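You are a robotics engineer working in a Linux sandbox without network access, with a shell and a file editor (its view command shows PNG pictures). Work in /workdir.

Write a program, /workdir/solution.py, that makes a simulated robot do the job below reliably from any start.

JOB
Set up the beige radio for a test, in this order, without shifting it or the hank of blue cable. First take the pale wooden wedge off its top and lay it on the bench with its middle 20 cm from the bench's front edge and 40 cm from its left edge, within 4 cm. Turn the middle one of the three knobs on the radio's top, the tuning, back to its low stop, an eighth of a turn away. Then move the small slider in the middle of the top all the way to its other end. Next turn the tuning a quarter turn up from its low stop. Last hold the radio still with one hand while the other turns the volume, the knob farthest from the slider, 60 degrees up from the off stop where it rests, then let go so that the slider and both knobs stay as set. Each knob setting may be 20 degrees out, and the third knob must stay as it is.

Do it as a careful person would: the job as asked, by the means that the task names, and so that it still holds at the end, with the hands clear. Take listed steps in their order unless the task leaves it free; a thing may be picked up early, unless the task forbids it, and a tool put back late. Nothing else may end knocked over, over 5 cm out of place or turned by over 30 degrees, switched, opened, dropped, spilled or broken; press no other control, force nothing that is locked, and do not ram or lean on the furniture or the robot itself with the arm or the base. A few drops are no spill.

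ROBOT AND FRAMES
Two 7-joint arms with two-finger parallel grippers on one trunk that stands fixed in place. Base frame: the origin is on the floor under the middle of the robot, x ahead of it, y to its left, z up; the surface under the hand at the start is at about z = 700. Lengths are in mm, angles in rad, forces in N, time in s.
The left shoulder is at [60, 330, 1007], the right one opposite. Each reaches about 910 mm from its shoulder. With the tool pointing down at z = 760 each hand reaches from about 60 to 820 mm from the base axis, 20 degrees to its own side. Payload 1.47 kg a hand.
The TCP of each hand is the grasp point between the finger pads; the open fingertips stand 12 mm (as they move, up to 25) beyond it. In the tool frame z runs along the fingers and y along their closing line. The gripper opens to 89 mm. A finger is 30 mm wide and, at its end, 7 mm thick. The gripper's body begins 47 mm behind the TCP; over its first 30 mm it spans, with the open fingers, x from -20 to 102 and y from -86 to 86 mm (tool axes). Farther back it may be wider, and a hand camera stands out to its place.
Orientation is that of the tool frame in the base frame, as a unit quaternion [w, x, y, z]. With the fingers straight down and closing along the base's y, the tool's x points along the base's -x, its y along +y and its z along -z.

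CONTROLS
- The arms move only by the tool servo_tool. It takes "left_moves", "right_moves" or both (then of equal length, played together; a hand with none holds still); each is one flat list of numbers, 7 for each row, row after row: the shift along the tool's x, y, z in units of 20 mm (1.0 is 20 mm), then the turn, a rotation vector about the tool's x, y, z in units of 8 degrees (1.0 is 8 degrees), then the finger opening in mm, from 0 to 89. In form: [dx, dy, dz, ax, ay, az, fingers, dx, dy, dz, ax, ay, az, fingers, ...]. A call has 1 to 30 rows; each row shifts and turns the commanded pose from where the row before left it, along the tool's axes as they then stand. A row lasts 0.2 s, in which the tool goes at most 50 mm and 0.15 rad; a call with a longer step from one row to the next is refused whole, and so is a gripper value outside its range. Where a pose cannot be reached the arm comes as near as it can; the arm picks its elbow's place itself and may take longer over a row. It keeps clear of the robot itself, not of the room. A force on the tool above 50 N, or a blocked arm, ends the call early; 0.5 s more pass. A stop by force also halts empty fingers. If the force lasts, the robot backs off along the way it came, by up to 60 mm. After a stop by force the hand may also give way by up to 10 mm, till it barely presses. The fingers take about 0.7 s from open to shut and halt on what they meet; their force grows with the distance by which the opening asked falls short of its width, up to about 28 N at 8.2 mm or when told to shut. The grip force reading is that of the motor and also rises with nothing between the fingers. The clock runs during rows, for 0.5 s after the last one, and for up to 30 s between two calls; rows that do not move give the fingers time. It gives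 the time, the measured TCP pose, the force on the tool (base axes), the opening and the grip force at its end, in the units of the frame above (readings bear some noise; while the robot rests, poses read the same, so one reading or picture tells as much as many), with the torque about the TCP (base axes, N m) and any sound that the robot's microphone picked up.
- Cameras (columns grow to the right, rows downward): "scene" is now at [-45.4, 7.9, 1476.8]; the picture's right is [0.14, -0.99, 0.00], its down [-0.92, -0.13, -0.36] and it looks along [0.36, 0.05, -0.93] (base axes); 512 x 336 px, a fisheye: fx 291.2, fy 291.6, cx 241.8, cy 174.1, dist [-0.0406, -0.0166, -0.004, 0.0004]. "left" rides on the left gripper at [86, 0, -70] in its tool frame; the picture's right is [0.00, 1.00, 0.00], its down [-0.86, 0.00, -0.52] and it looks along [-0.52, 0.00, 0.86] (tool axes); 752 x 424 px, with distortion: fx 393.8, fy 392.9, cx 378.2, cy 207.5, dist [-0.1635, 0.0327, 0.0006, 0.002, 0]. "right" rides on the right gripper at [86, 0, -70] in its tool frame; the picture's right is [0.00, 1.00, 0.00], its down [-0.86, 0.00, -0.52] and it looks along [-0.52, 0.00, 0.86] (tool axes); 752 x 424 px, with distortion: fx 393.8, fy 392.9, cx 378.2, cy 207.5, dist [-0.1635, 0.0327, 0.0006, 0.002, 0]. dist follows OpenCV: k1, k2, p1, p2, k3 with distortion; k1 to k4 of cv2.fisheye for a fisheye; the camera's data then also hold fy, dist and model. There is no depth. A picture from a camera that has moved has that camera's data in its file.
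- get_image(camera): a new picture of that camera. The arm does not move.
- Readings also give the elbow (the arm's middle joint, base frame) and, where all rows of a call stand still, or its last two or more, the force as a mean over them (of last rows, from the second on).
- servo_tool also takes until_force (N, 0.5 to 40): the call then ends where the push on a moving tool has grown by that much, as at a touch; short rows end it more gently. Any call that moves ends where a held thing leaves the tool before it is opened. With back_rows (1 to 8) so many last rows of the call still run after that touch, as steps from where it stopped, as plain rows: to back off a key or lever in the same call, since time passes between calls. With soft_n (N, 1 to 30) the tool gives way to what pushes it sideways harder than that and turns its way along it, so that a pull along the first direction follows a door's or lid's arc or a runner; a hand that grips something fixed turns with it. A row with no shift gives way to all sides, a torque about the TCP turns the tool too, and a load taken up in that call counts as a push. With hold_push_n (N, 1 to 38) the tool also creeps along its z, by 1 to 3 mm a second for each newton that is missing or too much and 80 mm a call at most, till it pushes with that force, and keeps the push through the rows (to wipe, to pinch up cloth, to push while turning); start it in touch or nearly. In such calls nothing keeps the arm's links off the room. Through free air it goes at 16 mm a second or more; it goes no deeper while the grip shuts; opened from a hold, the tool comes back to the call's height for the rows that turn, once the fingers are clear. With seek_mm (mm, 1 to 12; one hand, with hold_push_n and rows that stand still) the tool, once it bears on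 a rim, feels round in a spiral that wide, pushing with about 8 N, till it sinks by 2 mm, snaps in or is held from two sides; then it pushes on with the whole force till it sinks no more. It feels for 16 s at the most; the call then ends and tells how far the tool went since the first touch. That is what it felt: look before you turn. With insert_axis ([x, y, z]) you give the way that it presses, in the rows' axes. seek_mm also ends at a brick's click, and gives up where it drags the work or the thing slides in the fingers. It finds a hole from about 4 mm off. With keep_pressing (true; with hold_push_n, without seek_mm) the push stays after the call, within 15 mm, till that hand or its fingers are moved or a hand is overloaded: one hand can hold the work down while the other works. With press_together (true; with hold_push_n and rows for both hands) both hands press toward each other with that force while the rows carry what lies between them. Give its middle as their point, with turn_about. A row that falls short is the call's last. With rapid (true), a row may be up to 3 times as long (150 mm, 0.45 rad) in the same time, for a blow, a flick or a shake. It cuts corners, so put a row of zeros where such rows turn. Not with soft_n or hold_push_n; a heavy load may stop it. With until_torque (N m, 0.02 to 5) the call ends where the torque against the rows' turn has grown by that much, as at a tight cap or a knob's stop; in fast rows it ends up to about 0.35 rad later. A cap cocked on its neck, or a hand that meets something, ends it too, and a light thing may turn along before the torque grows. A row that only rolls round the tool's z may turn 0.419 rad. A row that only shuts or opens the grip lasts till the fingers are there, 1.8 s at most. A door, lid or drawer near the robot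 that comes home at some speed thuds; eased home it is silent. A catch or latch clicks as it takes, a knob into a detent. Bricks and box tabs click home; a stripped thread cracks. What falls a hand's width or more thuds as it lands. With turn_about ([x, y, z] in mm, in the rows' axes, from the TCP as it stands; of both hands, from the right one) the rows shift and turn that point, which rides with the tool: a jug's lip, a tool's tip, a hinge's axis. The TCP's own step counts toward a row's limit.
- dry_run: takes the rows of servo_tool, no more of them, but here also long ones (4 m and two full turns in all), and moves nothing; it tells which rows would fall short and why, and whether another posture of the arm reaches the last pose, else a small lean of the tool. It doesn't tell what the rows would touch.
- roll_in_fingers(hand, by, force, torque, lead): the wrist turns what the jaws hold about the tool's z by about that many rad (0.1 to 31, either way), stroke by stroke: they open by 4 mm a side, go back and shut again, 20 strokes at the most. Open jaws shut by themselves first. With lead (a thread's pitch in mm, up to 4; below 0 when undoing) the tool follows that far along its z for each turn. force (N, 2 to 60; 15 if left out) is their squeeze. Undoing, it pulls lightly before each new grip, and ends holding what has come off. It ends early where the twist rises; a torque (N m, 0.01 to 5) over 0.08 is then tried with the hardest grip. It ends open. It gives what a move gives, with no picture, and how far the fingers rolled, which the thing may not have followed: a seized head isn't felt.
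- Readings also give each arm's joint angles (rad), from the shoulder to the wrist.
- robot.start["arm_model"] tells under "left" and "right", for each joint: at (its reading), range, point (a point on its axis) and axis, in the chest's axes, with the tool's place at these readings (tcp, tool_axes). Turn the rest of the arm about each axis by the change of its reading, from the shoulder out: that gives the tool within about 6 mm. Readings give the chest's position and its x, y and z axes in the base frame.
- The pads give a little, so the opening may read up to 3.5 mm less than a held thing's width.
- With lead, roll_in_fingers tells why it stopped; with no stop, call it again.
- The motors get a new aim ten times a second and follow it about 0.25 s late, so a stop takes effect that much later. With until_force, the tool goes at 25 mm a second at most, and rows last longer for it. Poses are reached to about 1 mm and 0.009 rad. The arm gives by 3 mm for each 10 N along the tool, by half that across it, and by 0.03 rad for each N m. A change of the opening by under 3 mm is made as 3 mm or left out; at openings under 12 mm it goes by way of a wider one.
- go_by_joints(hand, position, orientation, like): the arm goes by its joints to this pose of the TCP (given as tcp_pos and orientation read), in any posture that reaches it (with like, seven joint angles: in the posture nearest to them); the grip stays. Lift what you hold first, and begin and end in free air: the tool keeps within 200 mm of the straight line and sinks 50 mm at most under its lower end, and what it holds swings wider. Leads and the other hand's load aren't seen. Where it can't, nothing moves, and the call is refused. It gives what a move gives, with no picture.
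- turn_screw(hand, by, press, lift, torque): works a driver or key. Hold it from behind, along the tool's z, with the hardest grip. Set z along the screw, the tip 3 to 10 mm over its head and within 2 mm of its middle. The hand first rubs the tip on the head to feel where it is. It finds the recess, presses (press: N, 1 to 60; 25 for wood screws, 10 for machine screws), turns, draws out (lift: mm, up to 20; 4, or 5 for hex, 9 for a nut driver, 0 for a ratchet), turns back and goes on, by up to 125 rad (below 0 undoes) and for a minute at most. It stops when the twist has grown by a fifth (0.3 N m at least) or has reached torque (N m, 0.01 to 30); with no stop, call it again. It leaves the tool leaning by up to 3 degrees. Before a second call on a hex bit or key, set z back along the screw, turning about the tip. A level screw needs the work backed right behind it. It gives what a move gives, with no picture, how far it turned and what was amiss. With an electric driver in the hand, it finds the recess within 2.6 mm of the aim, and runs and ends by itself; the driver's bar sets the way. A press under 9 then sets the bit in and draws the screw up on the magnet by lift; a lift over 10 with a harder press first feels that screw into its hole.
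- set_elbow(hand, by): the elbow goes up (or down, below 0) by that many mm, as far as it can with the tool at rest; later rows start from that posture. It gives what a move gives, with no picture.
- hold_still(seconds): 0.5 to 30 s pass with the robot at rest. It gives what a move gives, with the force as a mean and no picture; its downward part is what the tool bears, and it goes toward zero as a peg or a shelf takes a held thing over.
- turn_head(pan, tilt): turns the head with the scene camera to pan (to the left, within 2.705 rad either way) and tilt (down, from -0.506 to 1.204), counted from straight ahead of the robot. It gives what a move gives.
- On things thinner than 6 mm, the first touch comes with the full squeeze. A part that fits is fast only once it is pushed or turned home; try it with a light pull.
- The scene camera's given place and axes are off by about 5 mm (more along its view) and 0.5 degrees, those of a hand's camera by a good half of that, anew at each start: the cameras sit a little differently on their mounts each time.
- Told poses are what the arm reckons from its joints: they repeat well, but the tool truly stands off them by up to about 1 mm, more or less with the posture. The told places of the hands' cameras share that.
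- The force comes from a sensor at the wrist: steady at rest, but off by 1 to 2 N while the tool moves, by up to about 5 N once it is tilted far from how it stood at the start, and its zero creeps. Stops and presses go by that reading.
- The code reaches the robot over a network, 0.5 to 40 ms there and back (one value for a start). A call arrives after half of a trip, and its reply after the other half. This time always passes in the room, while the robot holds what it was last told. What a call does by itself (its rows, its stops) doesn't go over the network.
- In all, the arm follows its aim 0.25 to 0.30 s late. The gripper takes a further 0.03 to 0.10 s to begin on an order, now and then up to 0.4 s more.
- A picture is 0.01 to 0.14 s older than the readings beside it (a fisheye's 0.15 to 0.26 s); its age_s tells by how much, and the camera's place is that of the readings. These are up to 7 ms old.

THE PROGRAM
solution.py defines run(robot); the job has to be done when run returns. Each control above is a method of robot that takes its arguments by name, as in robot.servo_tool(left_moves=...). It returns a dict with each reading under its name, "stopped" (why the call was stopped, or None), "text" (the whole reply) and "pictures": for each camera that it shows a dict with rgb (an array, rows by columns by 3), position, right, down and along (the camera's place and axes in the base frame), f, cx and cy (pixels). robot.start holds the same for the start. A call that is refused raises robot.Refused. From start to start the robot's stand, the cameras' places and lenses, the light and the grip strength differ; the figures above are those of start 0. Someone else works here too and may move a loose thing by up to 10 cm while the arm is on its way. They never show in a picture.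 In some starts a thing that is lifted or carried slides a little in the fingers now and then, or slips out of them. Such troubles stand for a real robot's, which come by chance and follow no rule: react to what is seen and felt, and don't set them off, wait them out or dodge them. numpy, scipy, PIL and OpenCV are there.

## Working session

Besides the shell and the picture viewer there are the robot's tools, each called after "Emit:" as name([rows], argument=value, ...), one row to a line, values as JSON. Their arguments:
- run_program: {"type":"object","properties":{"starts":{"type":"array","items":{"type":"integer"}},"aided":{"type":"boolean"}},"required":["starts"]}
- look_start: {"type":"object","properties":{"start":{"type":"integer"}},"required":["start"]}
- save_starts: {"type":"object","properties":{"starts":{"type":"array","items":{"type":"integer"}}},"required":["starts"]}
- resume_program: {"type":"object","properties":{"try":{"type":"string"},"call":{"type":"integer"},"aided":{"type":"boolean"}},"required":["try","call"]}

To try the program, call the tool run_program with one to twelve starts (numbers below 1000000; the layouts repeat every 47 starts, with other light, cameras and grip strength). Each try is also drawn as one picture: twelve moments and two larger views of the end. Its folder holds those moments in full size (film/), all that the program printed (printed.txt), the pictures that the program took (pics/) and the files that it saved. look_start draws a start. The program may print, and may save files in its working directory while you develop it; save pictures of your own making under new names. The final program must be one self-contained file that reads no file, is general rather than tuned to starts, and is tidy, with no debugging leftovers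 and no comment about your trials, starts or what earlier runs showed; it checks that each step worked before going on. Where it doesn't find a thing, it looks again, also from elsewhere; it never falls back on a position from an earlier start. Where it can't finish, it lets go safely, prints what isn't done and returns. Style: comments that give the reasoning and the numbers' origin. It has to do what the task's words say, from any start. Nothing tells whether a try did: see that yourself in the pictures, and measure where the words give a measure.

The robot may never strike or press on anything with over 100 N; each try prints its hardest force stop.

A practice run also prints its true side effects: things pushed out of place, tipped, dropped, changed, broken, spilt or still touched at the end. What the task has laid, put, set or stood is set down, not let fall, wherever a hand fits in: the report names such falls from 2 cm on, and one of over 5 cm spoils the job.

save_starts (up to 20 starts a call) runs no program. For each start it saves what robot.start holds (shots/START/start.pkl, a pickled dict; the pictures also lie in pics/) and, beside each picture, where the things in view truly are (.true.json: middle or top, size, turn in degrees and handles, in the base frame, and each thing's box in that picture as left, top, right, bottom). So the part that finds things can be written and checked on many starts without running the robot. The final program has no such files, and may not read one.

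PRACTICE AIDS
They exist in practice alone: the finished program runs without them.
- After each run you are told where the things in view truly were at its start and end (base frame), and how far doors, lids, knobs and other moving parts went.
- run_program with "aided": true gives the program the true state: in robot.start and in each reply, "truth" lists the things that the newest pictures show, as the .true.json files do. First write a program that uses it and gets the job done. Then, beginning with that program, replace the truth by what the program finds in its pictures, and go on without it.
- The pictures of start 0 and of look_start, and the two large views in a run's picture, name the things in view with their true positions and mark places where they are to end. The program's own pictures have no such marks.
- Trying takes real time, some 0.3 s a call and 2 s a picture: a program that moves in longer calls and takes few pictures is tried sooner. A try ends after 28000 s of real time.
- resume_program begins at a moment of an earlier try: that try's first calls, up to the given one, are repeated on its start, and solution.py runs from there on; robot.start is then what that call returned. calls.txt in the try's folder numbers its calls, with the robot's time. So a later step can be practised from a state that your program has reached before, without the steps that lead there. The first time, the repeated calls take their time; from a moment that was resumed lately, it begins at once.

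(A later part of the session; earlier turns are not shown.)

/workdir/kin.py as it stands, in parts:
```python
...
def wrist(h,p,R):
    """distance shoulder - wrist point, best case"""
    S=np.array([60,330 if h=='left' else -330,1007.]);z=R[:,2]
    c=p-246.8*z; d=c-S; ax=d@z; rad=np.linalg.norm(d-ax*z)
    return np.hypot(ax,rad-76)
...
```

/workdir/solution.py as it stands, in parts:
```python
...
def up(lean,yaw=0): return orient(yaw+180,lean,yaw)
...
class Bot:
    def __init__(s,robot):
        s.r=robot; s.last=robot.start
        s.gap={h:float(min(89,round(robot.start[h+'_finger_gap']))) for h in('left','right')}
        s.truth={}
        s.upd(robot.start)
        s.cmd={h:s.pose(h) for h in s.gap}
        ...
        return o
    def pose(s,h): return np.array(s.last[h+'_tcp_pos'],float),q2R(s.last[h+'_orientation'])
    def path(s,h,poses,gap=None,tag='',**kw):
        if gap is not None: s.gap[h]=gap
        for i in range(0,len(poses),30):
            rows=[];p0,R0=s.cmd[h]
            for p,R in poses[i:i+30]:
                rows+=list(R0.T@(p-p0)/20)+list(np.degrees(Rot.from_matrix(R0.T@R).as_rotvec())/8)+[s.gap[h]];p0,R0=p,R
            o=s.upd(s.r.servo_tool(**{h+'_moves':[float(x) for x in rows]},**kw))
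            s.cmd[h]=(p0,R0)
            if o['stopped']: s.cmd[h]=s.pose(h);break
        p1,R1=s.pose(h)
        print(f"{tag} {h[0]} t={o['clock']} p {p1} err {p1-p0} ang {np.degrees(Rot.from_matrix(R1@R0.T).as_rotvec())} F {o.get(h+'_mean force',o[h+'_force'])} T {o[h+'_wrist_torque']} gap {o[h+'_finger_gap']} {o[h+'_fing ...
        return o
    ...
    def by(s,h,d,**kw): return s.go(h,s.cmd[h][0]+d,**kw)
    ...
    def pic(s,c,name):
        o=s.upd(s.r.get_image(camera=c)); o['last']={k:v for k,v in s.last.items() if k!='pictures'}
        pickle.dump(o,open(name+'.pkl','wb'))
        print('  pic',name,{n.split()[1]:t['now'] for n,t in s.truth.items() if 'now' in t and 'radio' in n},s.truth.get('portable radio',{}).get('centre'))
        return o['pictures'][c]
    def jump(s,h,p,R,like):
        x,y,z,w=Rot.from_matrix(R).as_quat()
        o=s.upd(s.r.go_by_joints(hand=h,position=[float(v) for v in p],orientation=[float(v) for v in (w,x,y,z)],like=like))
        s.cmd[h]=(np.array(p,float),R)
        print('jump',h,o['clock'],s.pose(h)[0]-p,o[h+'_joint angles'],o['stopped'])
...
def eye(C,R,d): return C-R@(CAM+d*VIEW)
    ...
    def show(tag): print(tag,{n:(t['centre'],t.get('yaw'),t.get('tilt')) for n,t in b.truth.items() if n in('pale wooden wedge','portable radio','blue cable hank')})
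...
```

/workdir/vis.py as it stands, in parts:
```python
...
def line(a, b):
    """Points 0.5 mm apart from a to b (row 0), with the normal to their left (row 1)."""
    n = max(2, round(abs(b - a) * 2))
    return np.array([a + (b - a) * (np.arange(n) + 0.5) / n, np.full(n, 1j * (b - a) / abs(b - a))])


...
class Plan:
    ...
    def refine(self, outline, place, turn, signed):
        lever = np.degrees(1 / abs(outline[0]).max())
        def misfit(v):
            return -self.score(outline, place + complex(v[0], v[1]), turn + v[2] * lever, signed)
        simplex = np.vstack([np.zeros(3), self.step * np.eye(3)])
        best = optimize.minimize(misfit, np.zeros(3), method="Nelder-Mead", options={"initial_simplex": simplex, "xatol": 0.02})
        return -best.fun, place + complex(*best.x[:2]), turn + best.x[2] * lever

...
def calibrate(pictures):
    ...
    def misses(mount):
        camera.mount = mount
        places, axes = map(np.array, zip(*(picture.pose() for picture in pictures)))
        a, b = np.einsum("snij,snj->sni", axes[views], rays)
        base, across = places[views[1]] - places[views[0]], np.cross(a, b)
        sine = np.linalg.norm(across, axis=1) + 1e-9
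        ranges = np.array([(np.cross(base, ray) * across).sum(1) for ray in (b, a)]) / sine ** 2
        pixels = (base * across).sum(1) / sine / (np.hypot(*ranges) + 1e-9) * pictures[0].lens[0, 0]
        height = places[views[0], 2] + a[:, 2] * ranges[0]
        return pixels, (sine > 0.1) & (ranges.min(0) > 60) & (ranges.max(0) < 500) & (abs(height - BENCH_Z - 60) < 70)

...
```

```bash
cd /workdir; cat > main.py <<'E'
"""Set up the beige radio for a test.

The left hand's camera finds the bench's front left corner. The right hand's
camera is calibrated on the scene, then finds the radio by the marks on its top.
The right hand lays the wedge down, turns the knobs and pushes the slider; the
left hand presses on the radio while the volume is turned. Every step looks,
acts on what it sees, and looks again until the picture shows it done.

Lengths are in mm, forces in N, angles in degrees. A point on a level plane is
a complex number x + iy, so that turning it is a product.
"""
import itertools
from collections import namedtuple

import cv2
import numpy as np
from scipy import ndimage, optimize
from scipy.spatial.transform import Rotation


class Trouble(Exception):
    """Something was not seen, reached or felt as it has to be."""


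# ------------------------------------------------------------------ outlines

def turned(degrees):
    return np.exp(1j * np.radians(degrees))


def xyz(point, z):
    point = np.asarray(point)
    return np.stack(np.broadcast_arrays(point.real, point.imag, z), axis=-1)


def chain(*corners):
    """An outline: points 0.5 mm apart (row 0) and their normals (row 1).

    The normals point to the left of the way, which is the brighter side.
    """
    parts = []
    for a, b in zip(corners, corners[1:]):
        count = round(2 * abs(b - a))
        parts.append([a + (b - a) * (np.arange(count) + 0.5) / count, np.full(count, 1j * (b - a) / abs(b - a))])
    return np.hstack(parts)


def box(low, high):
    """The outline of a bright rectangle, from two opposite corners."""
    return chain(low, complex(high.real, low.imag), high, complex(low.real, high.imag), low)


def disc(middle, radius):
    """The outline of a bright disc."""
    outward = turned(np.linspace(0, 360, round(4 * np.pi * radius), endpoint=False))
    return np.array([middle + radius * outward, -outward])


def dark(outline):
    """The same outline with its bright and dark sides swapped."""
    return outline * [[1], [-1]]


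# --------------------------------------------------------------- the things

# From the task: the bench's rough height, and the wedge's place, counted from
# the bench's front left corner.
BENCH_HEIGHT = 700
WEDGE_GOAL = 200 - 400j
BENCH_CORNER = chain(250 + 0j, 0j, -400j)

# The radio's own shape, measured on level views of its top. Its frame has the
# origin on the tuning knob's axis, x toward its back and y toward its left.
RADIO_HEIGHT = 100
RADIO_TOP = (-13 - 68j, 83 + 199j)
RADIO_FOOT = -41                     # the front slopes out to this x
KNOBS = {"tone": 23.05j, "tuning": 0j, "volume": -23.05j}
KNOB_HEIGHT, KNOB_WIDTH = 12.2, 12.6
SLIDER_ENDS = (-1.2 + 62j, -1.2 + 50j)
SLIDER_HEIGHT, SLIDER_WIDTH = 6, 7.4
HOLD_SPOT = 132j                     # bare top, under the wedge's front and away from the controls
RADIO_PATCHES = np.hstack([
    dark(box(12.6 - 12.9j, 29.6 + 32.9j)),                             # the dial
    dark(box(21.1 + 14.1j, 27.1 + 30.1j)), box(21.1 - 10.5j, 27.1 + 7.5j),  # its two windows
    dark(disc(22.2 - 21.9j, 2.25)), dark(disc(22.2 - 31.9j, 2.25)),    # two dots beside it
    dark(chain(14.6 + 80j, 14.6 + 39.1j, 29.6 + 39.1j, 29.6 + 80j)),   # the grey strip's end
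    dark(chain(54.8 + 30j, 54.8 - 41j))])                              # the handle's recess
# Rounded or raised edges shift with the viewpoint, so they serve only from afar.
RADIO_FROM_AFAR = np.hstack([RADIO_PATCHES, dark(chain(54.8 - 41j, 67 - 41j, 67 + 30j)),
                             chain(-10 - 68j, 83.3 - 68j, 83.3 + 20j)])
# A knob's top, with its pointer along x. The pointer counts twice, as the rim is twice as long.
POINTER = dark(np.hstack([chain(0.5 - 0.6j, 4.6 - 0.6j), chain(4.6 + 0.6j, 0.5 + 0.6j)]))
KNOB_TOP = np.hstack([POINTER, POINTER, disc(0, 5.15)])
SLIDER_TOP = box(-3.4 - 3.7j, 3.4 + 3.7j)

# The wedge along x as (outline, mean height, mean width): lying flat, or on its side after a fall.
WEDGE_LENGTH = 57.6
WEDGE_SHAPES = ((chain(-28.8 - 11.2j, 28.8 - 4.3j, 28.8 + 4.3j, -28.8 + 11.2j, -28.8 - 11.2j), 12, 15.5),
                (box(-28.8 - 6j, 28.8 + 6j), 15.5, 12))
Wedge = namedtuple("Wedge", "score place turn width on_radio")


# ------------------------------------------------------------------- seeing

class Picture:
    """A hand camera's picture, whose told pose is put right by that camera's mount error."""

    def __init__(self, data, mount):
        self.rgb = np.ascontiguousarray(data["rgb"])
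        self.mount = mount           # shift (mm) and turn (mrad), shared by all the camera's pictures
        self.told_place = np.array(data["position"], float)
        self.told_axes = np.column_stack([data["right"], data["down"], data["along"]])
        self.lens = np.array([[data["f"], 0, data["cx"]], [0, data["fy"], data["cy"]], [0, 0, 1]])
        self.dist = np.array(data["dist"], float)

    def pose(self):
        return (self.told_place + self.told_axes @ self.mount[:3],
                self.told_axes @ Rotation.from_rotvec(self.mount[3:] / 1000).as_matrix())

    def colours(self, points):
        """The colours at a grid of points in the room, and which of them are in view."""
        place, axes = self.pose()
        x, y, depth = np.moveaxis((points - place) @ axes, -1, 0)
        x, y = x / np.maximum(depth, 1), y / np.maximum(depth, 1)
        r2 = x * x + y * y
        k1, k2, p1, p2, k3 = self.dist
        bulge = 1 + r2 * (k1 + r2 * (k2 + r2 * k3))
        u = (x * bulge + 2 * p1 * x * y + p2 * (r2 + 2 * x * x)) * self.lens[0, 0] + self.lens[0, 2]
        v = (y * bulge + 2 * p2 * x * y + p1 * (r2 + 2 * y * y)) * self.lens[1, 1] + self.lens[1, 2]
        rows, columns = self.rgb.shape[:2]
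        seen = (depth > 1) & (u > 2) & (u < columns - 3) & (v > 2) & (v < rows - 3)
        u, v = np.float32(np.clip(u, 0, columns - 1)), np.float32(np.clip(v, 0, rows - 1))
        return np.maximum(cv2.remap(np.float32(self.rgb), u, v, cv2.INTER_CUBIC), 0), seen

    def features(self):
        """SIFT features as rays in the camera's axes, with their descriptors."""
        grey = cv2.resize(cv2.cvtColor(self.rgb, cv2.COLOR_RGB2GRAY), None, fx=2, fy=2, interpolation=cv2.INTER_CUBIC)
        spots, looks = cv2.SIFT_create(2500, contrastThreshold=0.015).detectAndCompute(grey, None)
        if len(spots) < 2:
            raise Trouble("a picture is blank")
        # The enlargement moves pixel centres by 0.5, and SIFT's own doubling by 0.25 more.
        pixels = (np.array([[spot.pt] for spot in spots]) - 0.75) / 2
        flat = cv2.undistortPointsIter(pixels, self.lens, self.dist, None, None, (3, 30, 1e-8))[:, 0]
        rays = np.column_stack([flat, np.ones(len(flat))])
        return rays / np.linalg.norm(rays, axis=1, keepdims=True), looks


def calibrate(pictures):
    """Find a camera's mount error, in place, from its pictures of one scene.

    The told pose is off by some 3 mm, too much for knobs that stand 10 mm apart.
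    The right mount is that with which the rays of matched features meet.
    """
    features = [picture.features() for picture in pictures]
    pairs = [(i, j, best.queryIdx, best.trainIdx)
             for i, j in itertools.combinations(range(len(pictures)), 2)
             for best, other in cv2.BFMatcher().knnMatch(features[i][1], features[j][1], k=2)
             if best.distance < 0.7 * other.distance]
    if len(pairs) < 100:
        raise Trouble("the pictures have too little in common to calibrate the camera")
    views = np.array(pairs)[:, :2].T
    rays = np.array([(features[i][0][m], features[j][0][n]) for i, j, m, n in pairs]).swapaxes(0, 1)

    def misses(mount):
        """By how many pixels the pairs' rays miss, and which cross well and on the bench's things."""
        pictures[0].mount[:] = mount
        places, axes = map(np.array, zip(*(picture.pose() for picture in pictures)))
        a, b = np.einsum("snij,snj->sni", axes[views], rays)
        base, across = places[views[1]] - places[views[0]], np.cross(a, b)
        sine = np.linalg.norm(across, axis=1) + 1e-9
        ranges = np.array([(np.cross(base, ray) * across).sum(axis=1) for ray in (b, a)]) / sine ** 2
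        pixels = (base * across).sum(axis=1) / sine / (np.hypot(*ranges) + 1e-9) * pictures[0].lens[0, 0]
        height = places[views[0], 2] + a[:, 2] * ranges[0] - BENCH_HEIGHT
        return pixels, (sine > 0.1) & (ranges.min(axis=0) > 60) & (ranges.max(axis=0) < 500) & (abs(height - 60) < 80)

    mount = np.zeros(6)
    for limit in (20, 5, 2):         # false matches drop out as the fit tightens
        pixels, sound = misses(mount)
        use = sound & (abs(pixels) < limit)
        # The weak pull toward no error steadies whatever the views leave open.
        mount = optimize.least_squares(lambda m: np.r_[misses(m)[0][use], m / 10], mount,
                                       loss="soft_l1", f_scale=0.3).x
    pictures[0].mount[:] = mount


class Plan:
    """Pictures laid onto a level plane as seen from above, to fit outlines to.

    Edges are slopes of the logarithm of the colours (weighted by `mix`), cut to
    about unit length above the contrast `faint`. So light, colour cast and
    shadow matter little, and a score is the share of an outline that is seen.
    """

    def __init__(self, pictures, middle, z, reach, step, faint=0.03, mix=(1 / 3, 1 / 3, 1 / 3)):
        self.step, self.corner = step, middle - reach
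        xs, ys = (np.arange(0, 2 * half, step) for half in (reach.real, reach.imag))
        self.points = self.corner + xs[:, None] + 1j * ys
        blur = max(step, 0.3)        # a pixel covers at least 0.3 mm
        edges = rgb = count = 0
        for picture in pictures:
            colours, seen = picture.colours(xyz(self.points, z))
            light = cv2.GaussianBlur(np.log(colours + 10) @ np.float32(mix), (0, 0), blur / step)
            along_x, along_y = np.gradient(light, step)
            slope = along_x + 1j * along_y
            edges = edges + seen * slope / np.hypot(abs(slope), faint / blur)
            rgb, count = rgb + colours * seen[..., None], count + seen
        count = np.maximum(count, 1)
        self.edges, self.rgb = edges / count, rgb / count[..., None]

    def at(self, field, points):
        cells = (points - self.corner) / self.step
        return ndimage.map_coordinates(field, [cells.real, cells.imag], order=1)

    def fit(self, outline, turns, allowed=True, signed=True):
        """The best (score, place, turn) of an outline, with its origin on the allowed points.

        Squaring the edges and normals forgets which side is the brighter one.
        """
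        power = 1 if signed else 2
        field, radius = self.edges ** power, abs(outline[0]).max()
        half = int(radius / self.step) + 2
        found = []
        for turn in turns:
            points, normals = outline * turned(turn)
            kernel = np.zeros((2 * half + 1, 2 * half + 1), complex)
            cells = tuple(np.round(part / self.step).astype(int) + half for part in (points.real, points.imag))
            np.add.at(kernel, cells, normals ** power)
            scores = sum(cv2.filter2D(np.float32(part(field)), -1, np.float32(part(kernel)),
                                      borderType=cv2.BORDER_CONSTANT) for part in (np.real, np.imag))
            scores = np.where(allowed, scores, -np.inf)
            found.append((scores.max(), self.points.flat[scores.argmax()], turn))
        score, place, turn = max(found, key=lambda candidate: candidate[0])
        if score == -np.inf:
            return 0, place, turn

        def nudged(by):
            return place + complex(by[0], by[1]), turn + np.degrees(by[2] / radius)

        def misfit(by):
            origin, angle = nudged(by)
            points, normals = outline * turned(angle)
            return -np.mean(self.at(field, origin + points) * normals.conj() ** power).real

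        simplex = np.vstack([np.zeros(3), self.step * np.eye(3)])
        best = optimize.minimize(misfit, simplex[0], method="Nelder-Mead",
                                 options={"initial_simplex": simplex, "xatol": 0.02})
        return (-best.fun, *nudged(best.x))


class Radio:
    """Where the radio stands, and what its controls read in a picture."""

    def __init__(self):
        self.place, self.turn, self.top = 0j, 0.0, BENCH_HEIGHT + RADIO_HEIGHT

    def to_room(self, point):
        return self.place + point * turned(self.turn)

    def from_room(self, point):
        return (point - self.place) / turned(self.turn)

    def spot(self, picture):
        """Search all that the arms can reach for the radio, facing the robot within 40 degrees."""
        plan = Plan([picture], 700 + 0j, self.top, 350 + 500j, 1.5, faint=0.05)
        score, place, turn = plan.fit(RADIO_FROM_AFAR, range(-40, 41, 4))
        if score > 0.48:             # clutter with parallel edges scores up to 0.4, the radio 0.6
            self.place, self.turn = place, turn
        return score > 0.48

    def match(self, pictures, top):
        plan = Plan(pictures, self.to_room(22 + 15j), top, 75 + 95j, 0.5)
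        return plan.fit(RADIO_PATCHES, self.turn + np.arange(-3, 4), abs(plan.points - self.place) < 12)

    def track(self, pictures):
        """Fit the radio closely, if it is about where it was last seen."""
        score, place, turn = self.match(pictures, self.top)
        if score > 0.6:              # leaves room for a glare or a finger over part of the marks
            self.place, self.turn = place, turn
        return score > 0.6

    def measure_top(self, pictures):
        """Find the top's height: views from several sides agree best on the true plane."""
        self.top = optimize.minimize_scalar(lambda top: -self.match(pictures, top)[0], method="bounded",
                                            bounds=(self.top - 10, self.top + 10), options={"xatol": 0.2}).x

    def read_knob(self, picture, name):
        """How far a knob is turned up (clockwise); at the stop its pointer faces the radio's front."""
        middle = self.to_room(KNOBS[name])
        plan = Plan([picture], middle, self.top + KNOB_HEIGHT, 9 + 9j, 0.15)
        score, middle, turn = plan.fit(KNOB_TOP, range(0, 360, 6), abs(plan.points - middle) < 2)
        if score < 0.6:
            return None
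        # Shading on the rim skews that fit, so lay a line through the dark stripe alone.
        grey = ndimage.gaussian_filter(plan.rgb.mean(axis=2), 2)
        along, across = np.linspace(0.9, 4, 12), np.linspace(-1.5, 1.5, 61)
        for _ in range(2):
            cuts = plan.at(grey, middle + turned(turn) * (along[:, None] + 1j * across))
            halfway = (cuts.min(axis=1) + np.minimum(cuts[:, 0], cuts[:, -1])) / 2
            darkness = np.maximum(halfway[:, None] - cuts, 0) + 1e-9
            slope, offset = np.polyfit(along, darkness @ across / darkness.sum(axis=1), 1)
            middle, turn = middle + 1j * offset * turned(turn), turn + np.degrees(np.arctan(slope))
        # The knobs span 270 degrees; the wrap lies in the middle of the rest.
        return (self.turn + 180 - turn + 45) % 360 - 45

    def read_slider(self, picture):
        """The slider's middle in the radio's frame. It has the top's colour, so edges count either way."""
        track = np.mean(SLIDER_ENDS)
        plan = Plan([picture], self.to_room(track), self.top + SLIDER_HEIGHT, 18 + 18j, 0.25, faint=0.02)
        off = self.from_room(plan.points) - track
        score, place, _ = plan.fit(SLIDER_TOP, [self.turn], (abs(off.real) < 2) & (abs(off.imag) < 8), signed=False)
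        return self.from_room(place) if score > 0.25 else None

    def find_wedge(self, picture, on_radio):
        """The wedge in a picture, on the radio's top or on the bench, or None."""
        ground = self.top if on_radio else self.top - RADIO_HEIGHT
        middle = self.to_room(np.mean(RADIO_TOP) if on_radio else -120 + 90j)
        found = []
        for outline, height, width in WEDGE_SHAPES:
            plan = Plan([picture], middle, ground + height, 130 + 180j if on_radio else 260 + 300j,
                        0.8 if on_radio else 1, faint=0.03 if on_radio else 0.06)
            local = self.from_room(plan.points)
            low, high = RADIO_TOP
            over_radio = ((local.real > (low.real if on_radio else RADIO_FOOT)) & (local.real < high.real)
                          & (local.imag > low.imag) & (local.imag < high.imag))
            # Wood is redder than blue throughout; that rules out the cable's bright strands.
            warmth = ndimage.gaussian_filter(np.log((plan.rgb[..., 0] + 5) / (plan.rgb[..., 2] + 5)), 1)
            wooden = ndimage.minimum_filter(warmth, 7) > 0.15
            found.append(Wedge(*plan.fit(outline, range(0, 360, 5), wooden & (over_radio == on_radio)),
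                               width, on_radio))
        best = max(found, key=lambda wedge: wedge.score)
        return best if best.score > 0.78 else None      # streaks in the bench's grain reach 0.7


# ------------------------------------------------------------------- moving

UP = np.array([0, 0, 1.0])
WIDE_OPEN = 89
FINGER_THICKNESS = 7
CAMERA_PLACE, CAMERA_VIEW = np.array([86, 0, -70]), np.array([-0.5165, 0, 0.8563])    # tool frame, as told

# Joint angles (rad) near which the wrist stays clear of its limits during each kind of work.
POSTURES = {"from the front": [1.0, 0.8, -0.6, 1.5, 0.14, 0.4, 0.55],
            "from the side": [-0.2, 0.9, 0.65, 1.5, 0.05, 0.4, -1.05],
            "holding": [0.35, 0.7, 0.0, 1.6, 0.0, 0.3, 0.1]}


def attitude(lean, heading, camera_ahead=True):
    """Tool axes: fingers down, leaning toward the heading, with a level closing line."""
    upright = np.diag([1, -1, -1] if camera_ahead else [-1, 1, -1])
    return Rotation.from_euler("yz", [-lean, heading], degrees=True).as_matrix() @ upright


def tip_corner(opening):
    """The point between the leaning fingers' lowest corners, in the tool frame.

    The fingers are 30 mm wide. They swing on 55 mm links, so that their tips
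    stand 12 mm beyond the TCP when open and up to 25 mm as they close.
    """
    return np.array([-15, 0, np.sqrt(55 ** 2 - (opening / 2 - 9) ** 2) - 30])


class Hand:
    """One arm. Rows are steps from the pose last commanded, so that pose is kept here."""

    def __init__(self, robot, side):
        self.robot, self.side = robot, side
        self.reading = robot.start
        self.place, self.axes = self.measured()
        self.opening = WIDE_OPEN
        self.posture = None
        self.mount = np.zeros(6)

    def measured(self):
        w, x, y, z = self.reading[self.side + "_orientation"]
        return np.array(self.reading[self.side + "_tcp_pos"], float), Rotation.from_quat([x, y, z, w]).as_matrix()

    def gap(self):
        return self.reading[self.side + "_finger_gap"]

    def force(self):
        """The mean force on the tool over the two rows of rest that ended the last move."""
        return np.array(self.reading.get(self.side + "_mean force", self.reading[self.side + "_force"]))

    def tip_height(self):
        place, axes = self.measured()
        return (place + axes @ tip_corner(self.gap()))[2]

    def follow(self, poses, **options):
        """Go through the poses and rest for two rows. False if the robot stopped on the way."""
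        poses = poses + poses[-1:] * 2
        for first in range(0, len(poses), 30):
            rows, (place, axes) = [], (self.place, self.axes)
            for next_place, next_axes in poses[first:first + 30]:
                turn = Rotation.from_matrix(axes.T @ next_axes).as_rotvec()
                rows += [*(axes.T @ (next_place - place) / 20), *(np.degrees(turn) / 8), self.opening]
                place, axes = next_place, next_axes
            self.reading = self.robot.servo_tool(**{self.side + "_moves": [float(v) for v in rows]}, **options)
            if self.reading["stopped"]:
                self.place, self.axes = self.measured()
                return False
            self.place, self.axes = place, axes
        return True

    def try_move(self, place, axes=None, step=40, **options):
        """Go in a straight line, in rows of at most `step` mm and 0.13 rad."""
        turn = Rotation.from_matrix(self.axes.T @ (self.axes if axes is None else axes)).as_rotvec()
        count = int(max(np.linalg.norm(place - self.place) / step, np.linalg.norm(turn) / 0.13)) + 1
        return self.follow([(self.place + share * (place - self.place),
                             self.axes @ Rotation.from_rotvec(share * turn).as_matrix())
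                            for share in np.arange(1, count + 1) / count], **options)

    def move(self, place, axes=None, **options):
        """Go in a straight line, and make sure that the tool got there."""
        if not self.try_move(place, axes, **options):
            raise Trouble(f"the {self.side} hand was stopped ({self.reading['stopped']})")
        if np.linalg.norm(self.measured()[0] - place) > 4:
            self.place, self.axes = self.measured()
            raise Trouble(f"the {self.side} hand fell short of {np.round(place)}")

    def move_tips(self, point, z, axes, opening=None, **options):
        """Bring the fingers' lowest corners, as they stand at that opening, to either side of a point."""
        corner = tip_corner(self.opening if opening is None else opening)
        self.move(xyz(point, z) - axes @ corner, axes, **options)

    def lower_tips(self, point, z, axes):
        """The last stretch down between things: slowly, and stopping at twice a moving tool's force noise."""
        self.move_tips(point, z, axes, step=3, until_force=4)

    def grip(self, opening):
        self.opening = opening
        self.follow([(self.place, self.axes)])

    def feel(self, direction, reach, push, free=None, step=1.0):
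        """Creep on until something pushes back by `push`; False if nothing does within reach.

        The force is steady only at rest, hence the single steps.
        """
        free = self.force() if free is None else free
        for _ in range(round(reach / step)):
            if (free - self.force()) @ direction > push:
                break
            self.try_move(self.place + step * direction)
        return (free - self.force()) @ direction > push

    def swing(self, point, angle, step):
        """Turn the tool clockwise about the upright axis through a point."""
        count = int(abs(angle) / step) + 1
        turns = Rotation.from_rotvec(np.outer(np.radians(-angle) * np.arange(1, count + 1) / count, UP)).as_matrix()
        pivot = xyz(point, 0)
        if not self.follow([(pivot + turn @ (self.place - pivot), turn @ self.axes) for turn in turns]):
            raise Trouble(f"the {self.side} hand was stopped ({self.reading['stopped']})")

    def rise(self, z):
        if self.place[2] < z:
            self.try_move(np.array([*self.place[:2], z]), step=20)

    def change_posture(self, posture, place, axes):
        """Go by the joints, which may swing wide and sink 50 mm: so first rise to the new place's height."""
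        if posture != self.posture:
            self.rise(place[2])
            x, y, z, w = Rotation.from_matrix(axes).as_quat()
            self.reading = self.robot.go_by_joints(hand=self.side, position=[float(v) for v in place],
                                                   orientation=[float(v) for v in (w, x, y, z)],
                                                   like=POSTURES[posture])
            if self.reading["stopped"]:
                self.place, self.axes = self.measured()
                raise Trouble(f"the {self.side} arm was stopped ({self.reading['stopped']})")
            self.place, self.axes, self.posture = place, axes, posture

    def picture(self):
        return Picture(self.robot.get_image(camera=self.side)["pictures"][self.side], self.mount)

    def look_at(self, point, z, axes, distance):
        """A picture centred on a point, with the fingers opened out of the view."""
        self.opening = WIDE_OPEN
        self.move(xyz(point, z) - axes @ (CAMERA_PLACE + distance * CAMERA_VIEW), axes)
        return self.picture()


# ------------------------------------------------------------------ the job

TRIES = 4
CLEAR_HEIGHT = 190      # over the radio's top: 50 mm of sinking and the open gripper's 86 still clear the cable
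HOVER = 30              # fingertips over the radio's top: above the knobs and the cable's 23 mm
WEDGE_LEAN = 55         # keeps the fingers' upper corners off the cable that lies right behind the wedge
FRONT_LEAN = 35         # the camera then looks almost straight down
# At 45 degrees the fingers' corners form a V that takes one knob and slopes
# away over its neighbours. That needs the fingers to close across the row, while
# the arm's reach bounds the heading at 80: so headings of 57 to 80 make a stroke.
KNOB_LEAN, KNOB_HEADING, KNOB_STROKE = 45, 68.5, 23
HOLD_FORCE = 8          # well above the 3 N that slide the bare radio


class Job:
    def __init__(self, robot):
        self.robot = robot
        self.left, self.right = Hand(robot, "left"), Hand(robot, "right")
        self.radio = Radio()
        self.top_felt = None         # the top's height for the fingers; a touch betters the pictures' value
        self.goal = None
        self.slider_goal = None
        self.tone_before = None
        self.release = None          # the opening that frees what the right hand holds
        self.carrying = False

    def achieve(self, look, act):
        """Look for what is amiss and act on it, until a look finds nothing amiss."""
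        for tries_left in range(TRIES, -1, -1):
            amiss = look()
            if amiss is None:
                return
            if tries_left:
                try:
                    act(amiss)
                except Trouble as trouble:
                    print(f"Looking again, because {trouble}.")
                    self.let_go()
        raise Trouble(f"it was still amiss after {TRIES} tries")

    def let_go(self):
        """Free the right hand without dropping or dragging anything, and lift it off."""
        if self.carrying and self.right.gap() > self.right.opening + 3:
            self.set_down()
        if self.release is not None:
            self.right.grip(self.release)
        self.carrying, self.release = False, None
        self.right.rise(min(self.right.place[2] + 60, self.radio.top + CLEAR_HEIGHT))

    def withdraw(self):
        self.let_go()
        for hand in (self.right, self.left):
            hand.rise(self.radio.top + CLEAR_HEIGHT)

    def face(self, posture):
        """Bring the right arm into a posture, high in front of the radio; give the axes to look with."""
        lean, heading = (FRONT_LEAN, 0) if posture == "from the front" else (KNOB_LEAN, KNOB_HEADING)
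        axes = attitude(lean, self.radio.turn + heading)
        self.right.change_posture(posture, xyz(self.radio.to_room(-70 + 20j), self.radio.top + CLEAR_HEIGHT), axes)
        return axes

    def study_top(self, posture, point, read):
        """Look at a point of the top, fit the radio anew and read the picture; failing that, from elsewhere.

        Looking in the posture that then does the work cancels most of the arm's own error.
        """
        for aside, distance in ((0, 180), (-15 + 20j, 210), (-10 - 25j, 195), (-30, 300)):
            axes = self.face(posture)
            picture = self.right.look_at(self.radio.to_room(point + aside), self.radio.top, axes, distance)
            if self.radio.track([picture]) or (self.radio.spot(picture) and self.radio.track([picture])):
                reading = read(picture)
                if reading is not None:
                    return reading
        raise Trouble("the radio's controls can't be made out")

    # Finding the radio and the bench

    def find_things(self):
        # The left hand waits beside the radio's place, looking down past the bench's front edge.
        self.left.move(xyz(400 + 380j, BENCH_HEIGHT + 420), attitude(-22, 0, camera_ahead=False))
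        self.find_radio()
        self.find_goal()

    def find_radio(self):
        # From 400 mm up, one picture covers a metre's width of the bench's far half.
        for point in (480 - 60j, 420 - 250j, 420 + 100j, 540 - 120j):
            self.right.rise(BENCH_HEIGHT + 400)
            self.right.move(xyz(point, BENCH_HEIGHT + 400), attitude(0, 0, camera_ahead=self.right.posture is not None))
            overview = self.right.picture()
            if self.radio.spot(overview) and self.survey_radio(overview):
                return
        raise Trouble("the radio isn't to be seen")

    def survey_radio(self, overview):
        """Calibrate the right camera on views that differ in roll, lean and distance, and fit the radio."""
        pictures = []
        for posture, lean, heading, distance in ((None, 8, 10, 250), ("from the side", 45, 70, 170),
                                                 ("from the side", 62, 60, 240), ("from the front", 60, 0, 230),
                                                 ("from the front", 45, 0, 160), ("from the front", 32, 0, 260)):
            if posture:
                self.face(posture)
            axes = attitude(lean, self.radio.turn + heading, camera_ahead=self.right.posture is not None)
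            pictures.append(self.right.look_at(self.radio.to_room(15 + 25j), self.radio.top, axes, distance))
        calibrate([overview] + pictures)
        self.radio.measure_top(pictures)
        self.top_felt = self.radio.top
        return self.radio.track(pictures)

    def find_goal(self):
        """Fit the bench's corner. Its edges agree between views, while the floor's lines below don't."""
        pictures = []
        for point in (400 + 380j, 380 + 470j, 330 + 330j, 460 + 540j, 300 + 560j):
            self.left.move(xyz(point, self.left.place[2]))
            pictures.append(self.left.picture())
            if len(pictures) > 1:
                # Glare makes the floor now brighter, now darker than the wood, but never as orange.
                plan = Plan(pictures, 480 + 400j, self.radio.top - RADIO_HEIGHT, 400 + 500j, 3, 0.04, (1.2, 0, -1))
                score, corner, turn = plan.fit(BENCH_CORNER, range(-20, 21))
                if score > 0.7:      # either edge alone gives 0.6 at most
                    self.goal = corner + WEDGE_GOAL * turned(turn)
                    return
        raise Trouble("the bench's front left corner isn't to be seen")

    # The wedge

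    def lay_wedge(self):
        self.achieve(self.misplaced_wedge, self.move_wedge)

    def misplaced_wedge(self):
        """The wedge, unless it lies within half of the task's 40 mm of its goal."""
        radio, bench = self.radio, self.radio.top - RADIO_HEIGHT
        views = [(radio.to_room(20 + 90j), radio.top, 0, 240), (self.goal, bench, 25, 300),
                 (radio.to_room(-90 + 110j), bench, 10, 340), (radio.to_room(40j), radio.top, 0, 300),
                 (self.goal - 60 - 120j, bench, 20, 380), (radio.to_room(-60 + 220j), bench, 25, 380)]
        if self.right.place[2] < radio.top or self.slider_goal is not None:
            views.insert(0, views.pop(1))    # it has been laid down, so look there first
        self.face("from the front")
        for point, z, heading, distance in views:
            if z > bench:
                self.right.rise(radio.top + 100)
            picture = self.right.look_at(point, z, attitude(FRONT_LEAN, heading), distance)
            if z > bench and not radio.track([picture]) and radio.spot(picture):
                radio.track([picture])
            wedge = radio.find_wedge(picture, on_radio=z > bench)
            if wedge:
                return wedge if wedge.on_radio or abs(wedge.place - self.goal) > 20 else None
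        raise Trouble("the wedge isn't to be seen")

    def move_wedge(self, wedge):
        self.pick_up(wedge)
        hand, bench = self.right, self.top_felt - RADIO_HEIGHT
        ahead = turned(self.radio.turn)
        # Draw it forward off the cable, lift it over the controls' height, and take it past the radio's foot.
        hand.move(hand.place + xyz(-5 * ahead, 5), step=3)
        hand.move(hand.place + xyz(-8 * ahead, 13), step=6)
        way = self.radio.from_room(wedge.place).real - (RADIO_FOOT - 50)
        if wedge.on_radio:
            hand.move(hand.place + xyz(-way * ahead, 0), step=20)
        # Heading 25 points away from the right shoulder, which leaves the forearm room near the body.
        hand.move_tips(self.goal, bench + 18, attitude(WEDGE_LEAN, 25), hand.gap(), step=20)
        if hand.gap() < hand.opening + 3:
            raise Trouble("the wedge has left the fingers")
        self.let_go()

    def pick_up(self, wedge):
        """Grip the wedge by its ends, or across if the arm can't face its side."""
        hand = self.right
        ground = self.top_felt if wedge.on_radio else self.top_felt - RADIO_HEIGHT
        # Look again from right above it, until it is where the last picture showed it.
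        for _ in range(TRIES):
            heading = (wedge.turn + 30) % 90 - 30
            by_ends = round((wedge.turn - heading) / 90) % 2 == 1
            width = WEDGE_LENGTH if by_ends else wedge.width
            axes = attitude(WEDGE_LEAN, heading)
            hand.opening = width + (10.5 if by_ends else 20)
            hand.move_tips(wedge.place, ground + HOVER + 5, axes, step=25)
            before, wedge = wedge, self.radio.find_wedge(hand.picture(), wedge.on_radio)
            if wedge is None:
                raise Trouble("the wedge is no longer under the hand")
            if abs(wedge.place - before.place) < 4 and abs((wedge.turn - before.turn + 90) % 180 - 90) < 6:
                break
        else:
            raise Trouble("the wedge keeps moving")
        # The corners sit a little short of its middle, as more of the fingers' ends lies beyond them.
        point = wedge.place - 1.5 * turned(heading)
        hand.lower_tips(point, ground + 4, axes)
        if not hand.feel(-UP, 9, 1.2) or abs(hand.tip_height() - ground) > 3.5:
            raise Trouble("the fingertips didn't touch down beside the wedge")
        ground = hand.tip_height()
        if wedge.on_radio:
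            self.top_felt = ground
        hand.move_tips(point, ground + 1.5, axes, width, step=3)
        self.release = hand.opening + 6
        hand.grip(width + 2)         # meet it slowly, so that it centres itself without a knock
        hand.grip(width - 11)        # the full squeeze comes at 8.2 mm, and the pads give by up to 3.5
        if not width - 6 < hand.gap() < width + 6:
            raise Trouble("the fingers didn't close on the wedge")
        self.carrying = True

    def set_down(self):
        """Lower the wedge until something bears it. It may have slid down in the fingers, so touch all the way."""
        hand = self.right
        drop = hand.tip_height() - (self.top_felt - RADIO_HEIGHT + 5)
        hand.try_move(hand.place - max(drop, 0) * UP, step=2, until_force=2.5)
        hand.grip(hand.opening)
        hand.feel(-UP, 25, 1.2)

    # The knobs

    def knob_amiss(self, name, goal, slack):
        """The turn that a knob still needs, or None if it is within the slack."""
        angle = self.study_top("from the side", KNOBS[name], lambda picture: self.radio.read_knob(picture, name))
        return None if abs(goal - angle) <= slack else goal - angle

    def turn_knob(self, name, angle):
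        """Turn a knob clockwise in equal strokes, swinging the hand about the knob's axis."""
        hand, point = self.right, self.radio.to_room(KNOBS[name])
        strokes = int(np.ceil(abs(angle) / KNOB_STROKE))
        stroke = angle / strokes
        axes = attitude(KNOB_LEAN, self.radio.turn + KNOB_HEADING + stroke / 2)
        hand.opening = self.release = KNOB_WIDTH + 8.4       # 4 mm of play on either side
        hand.move_tips(point, self.top_felt + HOVER, axes, step=20)
        hand.lower_tips(point, self.top_felt + 4, axes)      # just over the knob's 2.5 mm skirt
        for done in range(strokes):
            if done:
                hand.swing(point, -stroke, 6)
            hand.grip(KNOB_WIDTH - 2.1)      # about 10 N: turns the knob, yet slips at its stop
            hand.swing(point, stroke, 2.5)
            hand.grip(self.release)
        self.let_go()

    def tuning_to_stop(self):
        self.tone_before = self.study_top("from the side", 0j, lambda picture: self.radio.read_knob(picture, "tone"))
        # Pointers read to about a degree. Three more seat the knob on its stop without dragging the radio.
        self.achieve(lambda: self.knob_amiss("tuning", 0, 3), lambda angle: self.turn_knob("tuning", angle - 3))

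    def set_knob(self, name, goal):
        """Set a knob to within a third of the task's 20 degrees."""
        self.achieve(lambda: self.knob_amiss(name, goal, 7), lambda angle: self.turn_knob(name, angle))

    # The slider

    def move_slider(self):
        self.achieve(self.slider_amiss, self.push_slider)

    def slider_amiss(self):
        """The slider's place, unless it is at the end far from where it was first seen."""
        place = self.study_top("from the front", np.mean(SLIDER_ENDS) - 10j, self.radio.read_slider)
        if self.slider_goal is None:
            self.slider_goal = max(SLIDER_ENDS, key=lambda end: abs(end - place))
        return None if abs((place - self.slider_goal).imag) < 1 else place

    def push_slider(self, place):
        """Push the slider with the flat side of the shut fingers until its end is felt."""
        hand, radio = self.right, self.radio
        way = 1j * np.sign((self.slider_goal - np.mean(SLIDER_ENDS)).imag)
        behind = FINGER_THICKNESS + SLIDER_WIDTH / 2
        # Come down 4 mm behind it; on the knobs' side there is room for only 1.3.
        begin = place - way * (behind + (4 if way.imag < 0 else 1.3))
        axes, z = attitude(FRONT_LEAN, radio.turn), self.top_felt + 2
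        hand.opening = 0
        hand.move_tips(radio.to_room(begin), self.top_felt + HOVER, axes, step=20)
        hand.lower_tips(radio.to_room(begin), z, axes)
        free = hand.force()
        hand.move_tips(radio.to_room(self.slider_goal - way * behind), z, axes, step=1)
        # It runs at 1.5 N and the radio would slide at 3, so a push in between marks the end.
        direction = xyz(way * turned(radio.turn), 0)
        hand.feel(direction, 2.5, 2.3, free, step=0.5)
        hand.move(hand.place - 3 * direction, step=2)
        self.let_go()

    # Holding the radio for the volume

    def set_volume(self):
        self.achieve(lambda: self.knob_amiss("volume", 60, 7), self.turn_volume)
        self.left.rise(self.radio.top + CLEAR_HEIGHT)

    def turn_volume(self, angle):
        self.hold_radio()
        # The press may have settled the radio a little, so fit it again.
        self.turn_knob("volume", self.knob_amiss("volume", 60, 0) or angle)

    def hold_radio(self):
        """Press the left fingertips straight down on the top; it is too deep for the gripper to span."""
        hand, radio = self.left, self.radio
        axes = attitude(FRONT_LEAN, radio.turn - 20)         # the heading along which the left arm comes
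        hand.change_posture("holding", xyz(radio.to_room(HOLD_SPOT - 80 + 80j), radio.top + CLEAR_HEIGHT), axes)
        hand.rise(self.top_felt + HOVER + 30)
        hand.opening = 30            # two tips this far apart also stop the radio from turning
        hand.move_tips(radio.to_room(HOLD_SPOT), self.top_felt + HOVER + 10, axes, step=25)
        hand.lower_tips(radio.to_room(HOLD_SPOT), self.top_felt + 4, axes)
        if not hand.feel(-UP, 16, HOLD_FORCE) or abs(hand.tip_height() - self.top_felt) > 4:
            hand.rise(self.top_felt + HOVER + 30)
            raise Trouble("the left hand didn't come to bear on the radio's top")

    def check_all(self):
        """With the hands off, see that everything has stayed as set."""
        def read(picture):
            readings = [self.radio.read_knob(picture, name) for name in KNOBS] + [self.radio.read_slider(picture)]
            return None if None in readings else readings

        tone, tuning, volume, slider = self.study_top("from the front", 20j, read)
        short = abs((slider - self.slider_goal).imag)
        print(f"Tuning {tuning:.0f}, volume {volume:.0f}, third knob moved by {tone - self.tone_before:.0f} degrees;"
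              f" slider {short:.1f} mm from its end.")
        self.lay_wedge()
        if abs(tuning - 90) > 20 or abs(volume - 60) > 20 or abs(tone - self.tone_before) > 7 or short > 2:
            raise Trouble("a control isn't as it should be")


def run(robot):
    job = Job(robot)
    steps = [("find the radio and the bench's corner", job.find_things),
             ("lay the wedge on the bench", job.lay_wedge),
             ("turn the tuning to its low stop", job.tuning_to_stop),
             ("move the slider to its other end", job.move_slider),
             ("turn the tuning a quarter turn up", lambda: job.set_knob("tuning", 90)),
             ("hold the radio and turn the volume 60 degrees up", job.set_volume),
             ("see that all stays as set", job.check_all)]
    try:
        while steps:
            steps[0][1]()
            steps.pop(0)
        print("The radio is set up.")
    except (Trouble, robot.Refused) as trouble:
        print(f"Stopped, because {trouble}. Not done: {'; '.join(name for name, _ in steps)}.")
    finally:
        job.withdraw()
E
cat > dbg.py <<'E'


# ---- debug wrapper (practice only)
import pickle as _pk
np.set_printoptions(precision=1,suppress=True,linewidth=220)
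_L=open('log.txt','w')
def _log(*a): print(*a,file=_L,flush=True)
class _Spy:
    def __init__(s,r): s.r=r;s.start=r.start;s.Refused=r.Refused;s.n=0
    def __getattr__(s,k):
        fn=getattr(s.r,k)
        def call(**kw):
            import sys
            s.n+=1;f=sys._getframe(1);names=[]
            while f and len(names)<9:
                if f.f_code.co_name not in('follow','try_move','<lambda>','achieve','run','_run','move','inner'): names.append(f.f_code.co_name)
                f=f.f_back
            o=fn(**kw);T={t['name']:t for t in o.get('truth',[]) or []}
            tr=' '.join(f"{n.split()[-2]}={t['now']}" for n,t in T.items() if 'now' in t and 'radio' in n)+' '+' '.join(str(T[n]['centre'])+str(T[n].get('yaw')) for n in('portable radio','pale wooden wedge') if n in T)
            if k=='get_image':
                _pk.dump(o,open(f'p{s.n:03d}.pkl','wb'));_log(s.n,'pic','<'.join(names[1:3]),tr)
            else:
                h='left' if 'left_moves' in kw or kw.get('hand')=='left' else 'right'
                w,x,y,z=o[h+'_orientation'];R=Rotation.from_quat([x,y,z,w]).as_matrix()
                tip=np.array(o[h+'_tcp_pos'])+R@tip_corner(o[h+'_finger_gap'])
                _log(s.n,'%.0fs'%o['clock'],h[0],'<'.join(names[:2]),'tip',tip,'F',np.array(o.get(h+'_mean force',o[h+'_force'])),'gap',o[h+'_finger_gap'],o[h+'_finger_force'],('LF %s'%o['left_force'][2]) if h=='right' and abs(o['left_force'][2])>3 else '',o['stopped'] or '',[o[k] for k in o if 'sound' in k] or '',o[h+'_joint angles'] if k!='servo_tool' else '')
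            return o
        return call
def _wrap(cls,name,show):
    fn=getattr(cls,name)
    def inner(self,*a,**k):
        r=fn(self,*a,**k);_log('   >',name,show(self,a,k,r));return r
    setattr(cls,name,inner)
_c=lambda p:'None' if p is None else '%.1f,%.1f'%(p.real,p.imag)
_wrap(Plan,'fit',lambda s,a,k,r:'n%d %.2f %s %.1f'%(a[0].shape[1],r[0],_c(r[1]),r[2]))
_wrap(Radio,'measure_top',lambda s,a,k,r:s.top)
_wrap(Radio,'read_knob',lambda s,a,k,r:(a[1],r and round(float(r),1)))
_wrap(Radio,'read_slider',lambda s,a,k,r:_c(r))
_wrap(Job,'find_goal',lambda s,a,k,r:(_c(s.goal),s.right.mount))
_run=run
def run(robot): _run(_Spy(robot))
E
cat main.py dbg.py > solution.py; python -c "import solution"; rm -f log.txt; wc main.py
```

```text
  807  5176 41596 main.py
```

Emit:
run_program(starts=[3], aided=true)

```text
start 3: the program ran to its end; ended at 8 s after 5 calls; force stops 0; side effects: none; picture: runs/009_start3/film.png
truly, at the start (base frame, mm): pale wooden wedge middle [816.0, 50.0, 806.0], turned -90.0 degrees; repair bench top top [765.0, -152.0, 700.0], turned -90.0 degrees; radio tuning knob middle [791.0, -67.0, 806.0], turned to 45.0 degrees (shut 0.0, open 270.0); radio mode slider middle [790.0, -5.0, 803.0], slid to 0.0 (shut 0.0, open 12.0); portable radio middle [815.0, -4.0, 756.0], turned -90.0 degrees; radio volume knob middle [791.0, -90.0, 806.0], turned to 0.0 degrees (shut 0.0, open 270.0)
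truly, at the end (base frame, mm): pale wooden wedge middle [816.0, 50.0, 806.0], turned -90.0 degrees; repair bench top top [765.0, -152.0, 700.0], turned -90.0 degrees; radio tuning knob middle [791.0, -67.0, 806.0], turned to 45.0 degrees (shut 0.0, open 270.0); radio mode slider middle [790.0, -5.0, 803.0], slid to 0.0 (shut 0.0, open 12.0); portable radio middle [815.0, -4.0, 756.0], turned -90.0 degrees; radio volume knob middle [791.0, -90.0, 806.0], turned to 0.0 degrees (shut 0.0, open 270.0); radio tone knob middle [791.0, -44.0, 806.0], turned to 0.0 degrees (shut 0.0, open 270.0); blue cable hank middle [883.0, 56.0, 762.0], turned -90.0 degrees; amplifier board middle [806.0, -203.0, 766.0], turned -90.0 degrees; blue amplifier lead middle [851.0, -191.0, 754.0]; three-inch woofer middle [849.0, -256.0, 767.0], turned -78.0 degrees; small transformer middle [918.0, -207.0, 763.0], turned -132.0 degrees; terminal tag middle [814.0, -282.0, 751.0], turned -40.0 degrees; square speaker box middle [855.0, -247.0, 726.0], turned -90.0 degrees; small dusty driver middle [1001.0, -139.0, 775.0], turned -130.0 degrees; red crocodile clip middle [932.0, -246.0, 753.0], turned 118.0 degrees
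truly, parts that move: radio tuning knob turns from 0 (shut) to 270 (open) degrees: 45 at the start, 45 to 45 on the way, 45 at the end; radio mode slider slides from 0 (shut) to 12 (open) mm: 0 at the start, 0 to 0 on the way, 0 at the end; radio volume knob turns from 0 (shut) to 270 (open) degrees: 0 at the start, 0 to 0 on the way, 0 at the end; radio tone knob turns from 0 (shut) to 270 (open) degrees: 0 at the start, 0 to 0 on the way, 0 at the end
Stopped, because the right hand fell short of [750. -53. 937.]. Not done: find the radio and the bench's corner; lay the wedge on the bench; turn the tuning to its low stop; move the slider to its other end; turn the tuning a quarter turn up; hold the radio and turn the volume 60 degrees up; see that all stays as set.
```

```bash
cd /workdir; cat runs/009_start3/log.txt | cut -c1-220; cat > t.py <<'E'
from kin import wrist
from main import *
for k in (791-67j,741-117j,691-17j):
  for lean,hd,d,ahead in ((8,10,250,0),(8,20,320,0),(12,20,300,0),(15,20,300,0),(45,70,170,1),(62,60,240,1),(60,0,230,1),(45,0,160,1),(32,0,260,1),(35,0,180,1),(35,0,300,1),(45,68.5,180,1),(45,68.5,300,1)):
    R=attitude(lean,hd,ahead);p=xyz(k+15+25j,800)-R@(CAMERA_PLACE+d*CAMERA_VIEW)
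    print((lean,hd,d),int(p[2]),round(wrist('right',p,R)),end=' | ')
  print()
k=791-67j
for p,R in ((xyz(k+20+90j,800)-attitude(35,0)@(CAMERA_PLACE+240*CAMERA_VIEW),attitude(35,0)),(xyz(k+40j,800)-attitude(35,0)@(CAMERA_PLACE+300*CAMERA_VIEW),attitude(35,0)),(xyz(k-70+20j,990),attitude(35,0)),(xyz(k-70+20j,990),attitude(45,68.5)),(xyz(k,804)-attitude(45,80)@tip_corner(20),attitude(45,80)),(xyz(k+76j,830)-attitude(35,0)@tip_corner(0),attitude(35,0)),(xyz(540-120j,1100),attitude(0,0,0))):
    print(p.round(),round(wrist('right',p,R)))
E
python t.py
```

```text
1 2s l find_things<<module> tip [ 409.7  380.1 1103.3] F [-0.2  0.9  0.9] gap 88.7 0.0    
2 4s r find_radio<find_things tip [ 494.9  -59.3 1086.9] F [0.3 0.5 0.3] gap 88.7 0.1    
3 pic find_radio<find_things tuning=45.0 mode=0.0 volume=0.0 tone=0.0 [815.0, -4.0, 756.0]-90.0 [816.0, 50.0, 806.0]-90.0
   > fit n1357 0.59 796.9,-67.0 -0.4
4 7s r look_at<survey_radio tip [756.2 -49.1 930.4] F [0.  0.1 0.3] gap 88.7 0.0    
5 8s r rise<let_go tip [754.3 -50.5 938.1] F [ 0.3 -0.4  0.1] gap 88.7 0.1    
(8, 10, 250) 936 650 | (8, 20, 320) 990 623 | (12, 20, 300) 968 598 | (15, 20, 300) 962 575 | (45, 70, 170) 854 601 | (62, 60, 240) 897 520 | (60, 0, 230) 891 475 | (45, 0, 160) 845 537 | (32, 0, 260) 955 589 | (35, 0, 180) 872 567 | (35, 0, 300) 992 579 | (45, 68.5, 180) 864 595 | (45, 68.5, 300) 980 595 | 
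(8, 10, 250) 936 588 | (8, 20, 320) 990 563 | (12, 20, 300) 968 537 | (15, 20, 300) 962 514 | (45, 70, 170) 854 546 | (62, 60, 240) 897 468 | (60, 0, 230) 891 408 | (45, 0, 160) 845 471 | (32, 0, 260) 955 524 | (35, 0, 180) 872 501 | (35, 0, 300) 992 514 | (45, 68.5, 180) 864 540 | (45, 68.5, 300) 980 544 | 
(8, 10, 250) 936 585 | (8, 20, 320) 990 558 | (12, 20, 300) 968 533 | (15, 20, 300) 962 510 | (45, 70, 170) 854 512 | (62, 60, 240) 897 427 | (60, 0, 230) 891 421 | (45, 0, 160) 845 478 | (32, 0, 260) 955 530 | (35, 0, 180) 872 506 | (35, 0, 300) 992 522 | (45, 68.5, 180) 864 506 | (45, 68.5, 300) 980 505 | 
[764.  23. 933.] 605
[740. -27. 993.] 573
[721. -47. 990.] 546
[721. -47. 990.] 555
[790. -74. 832.] 630
[789.   9. 858.] 613
[ 540. -120. 1100.] 562
```

```bash
cd /workdir; python - <<'E'
s=open('main.py').read()
s=s.replace('(None, 8, 10, 250), ("from the side", 45, 70, 170)','(None, 12, 20, 300), ("from the side", 45, 70, 180)').replace('("from the front", 45, 0, 160)','("from the front", 45, 0, 175)')
open('main.py','w').write(s)
E
cat main.py dbg.py > solution.py
```

```text
(no output)
```

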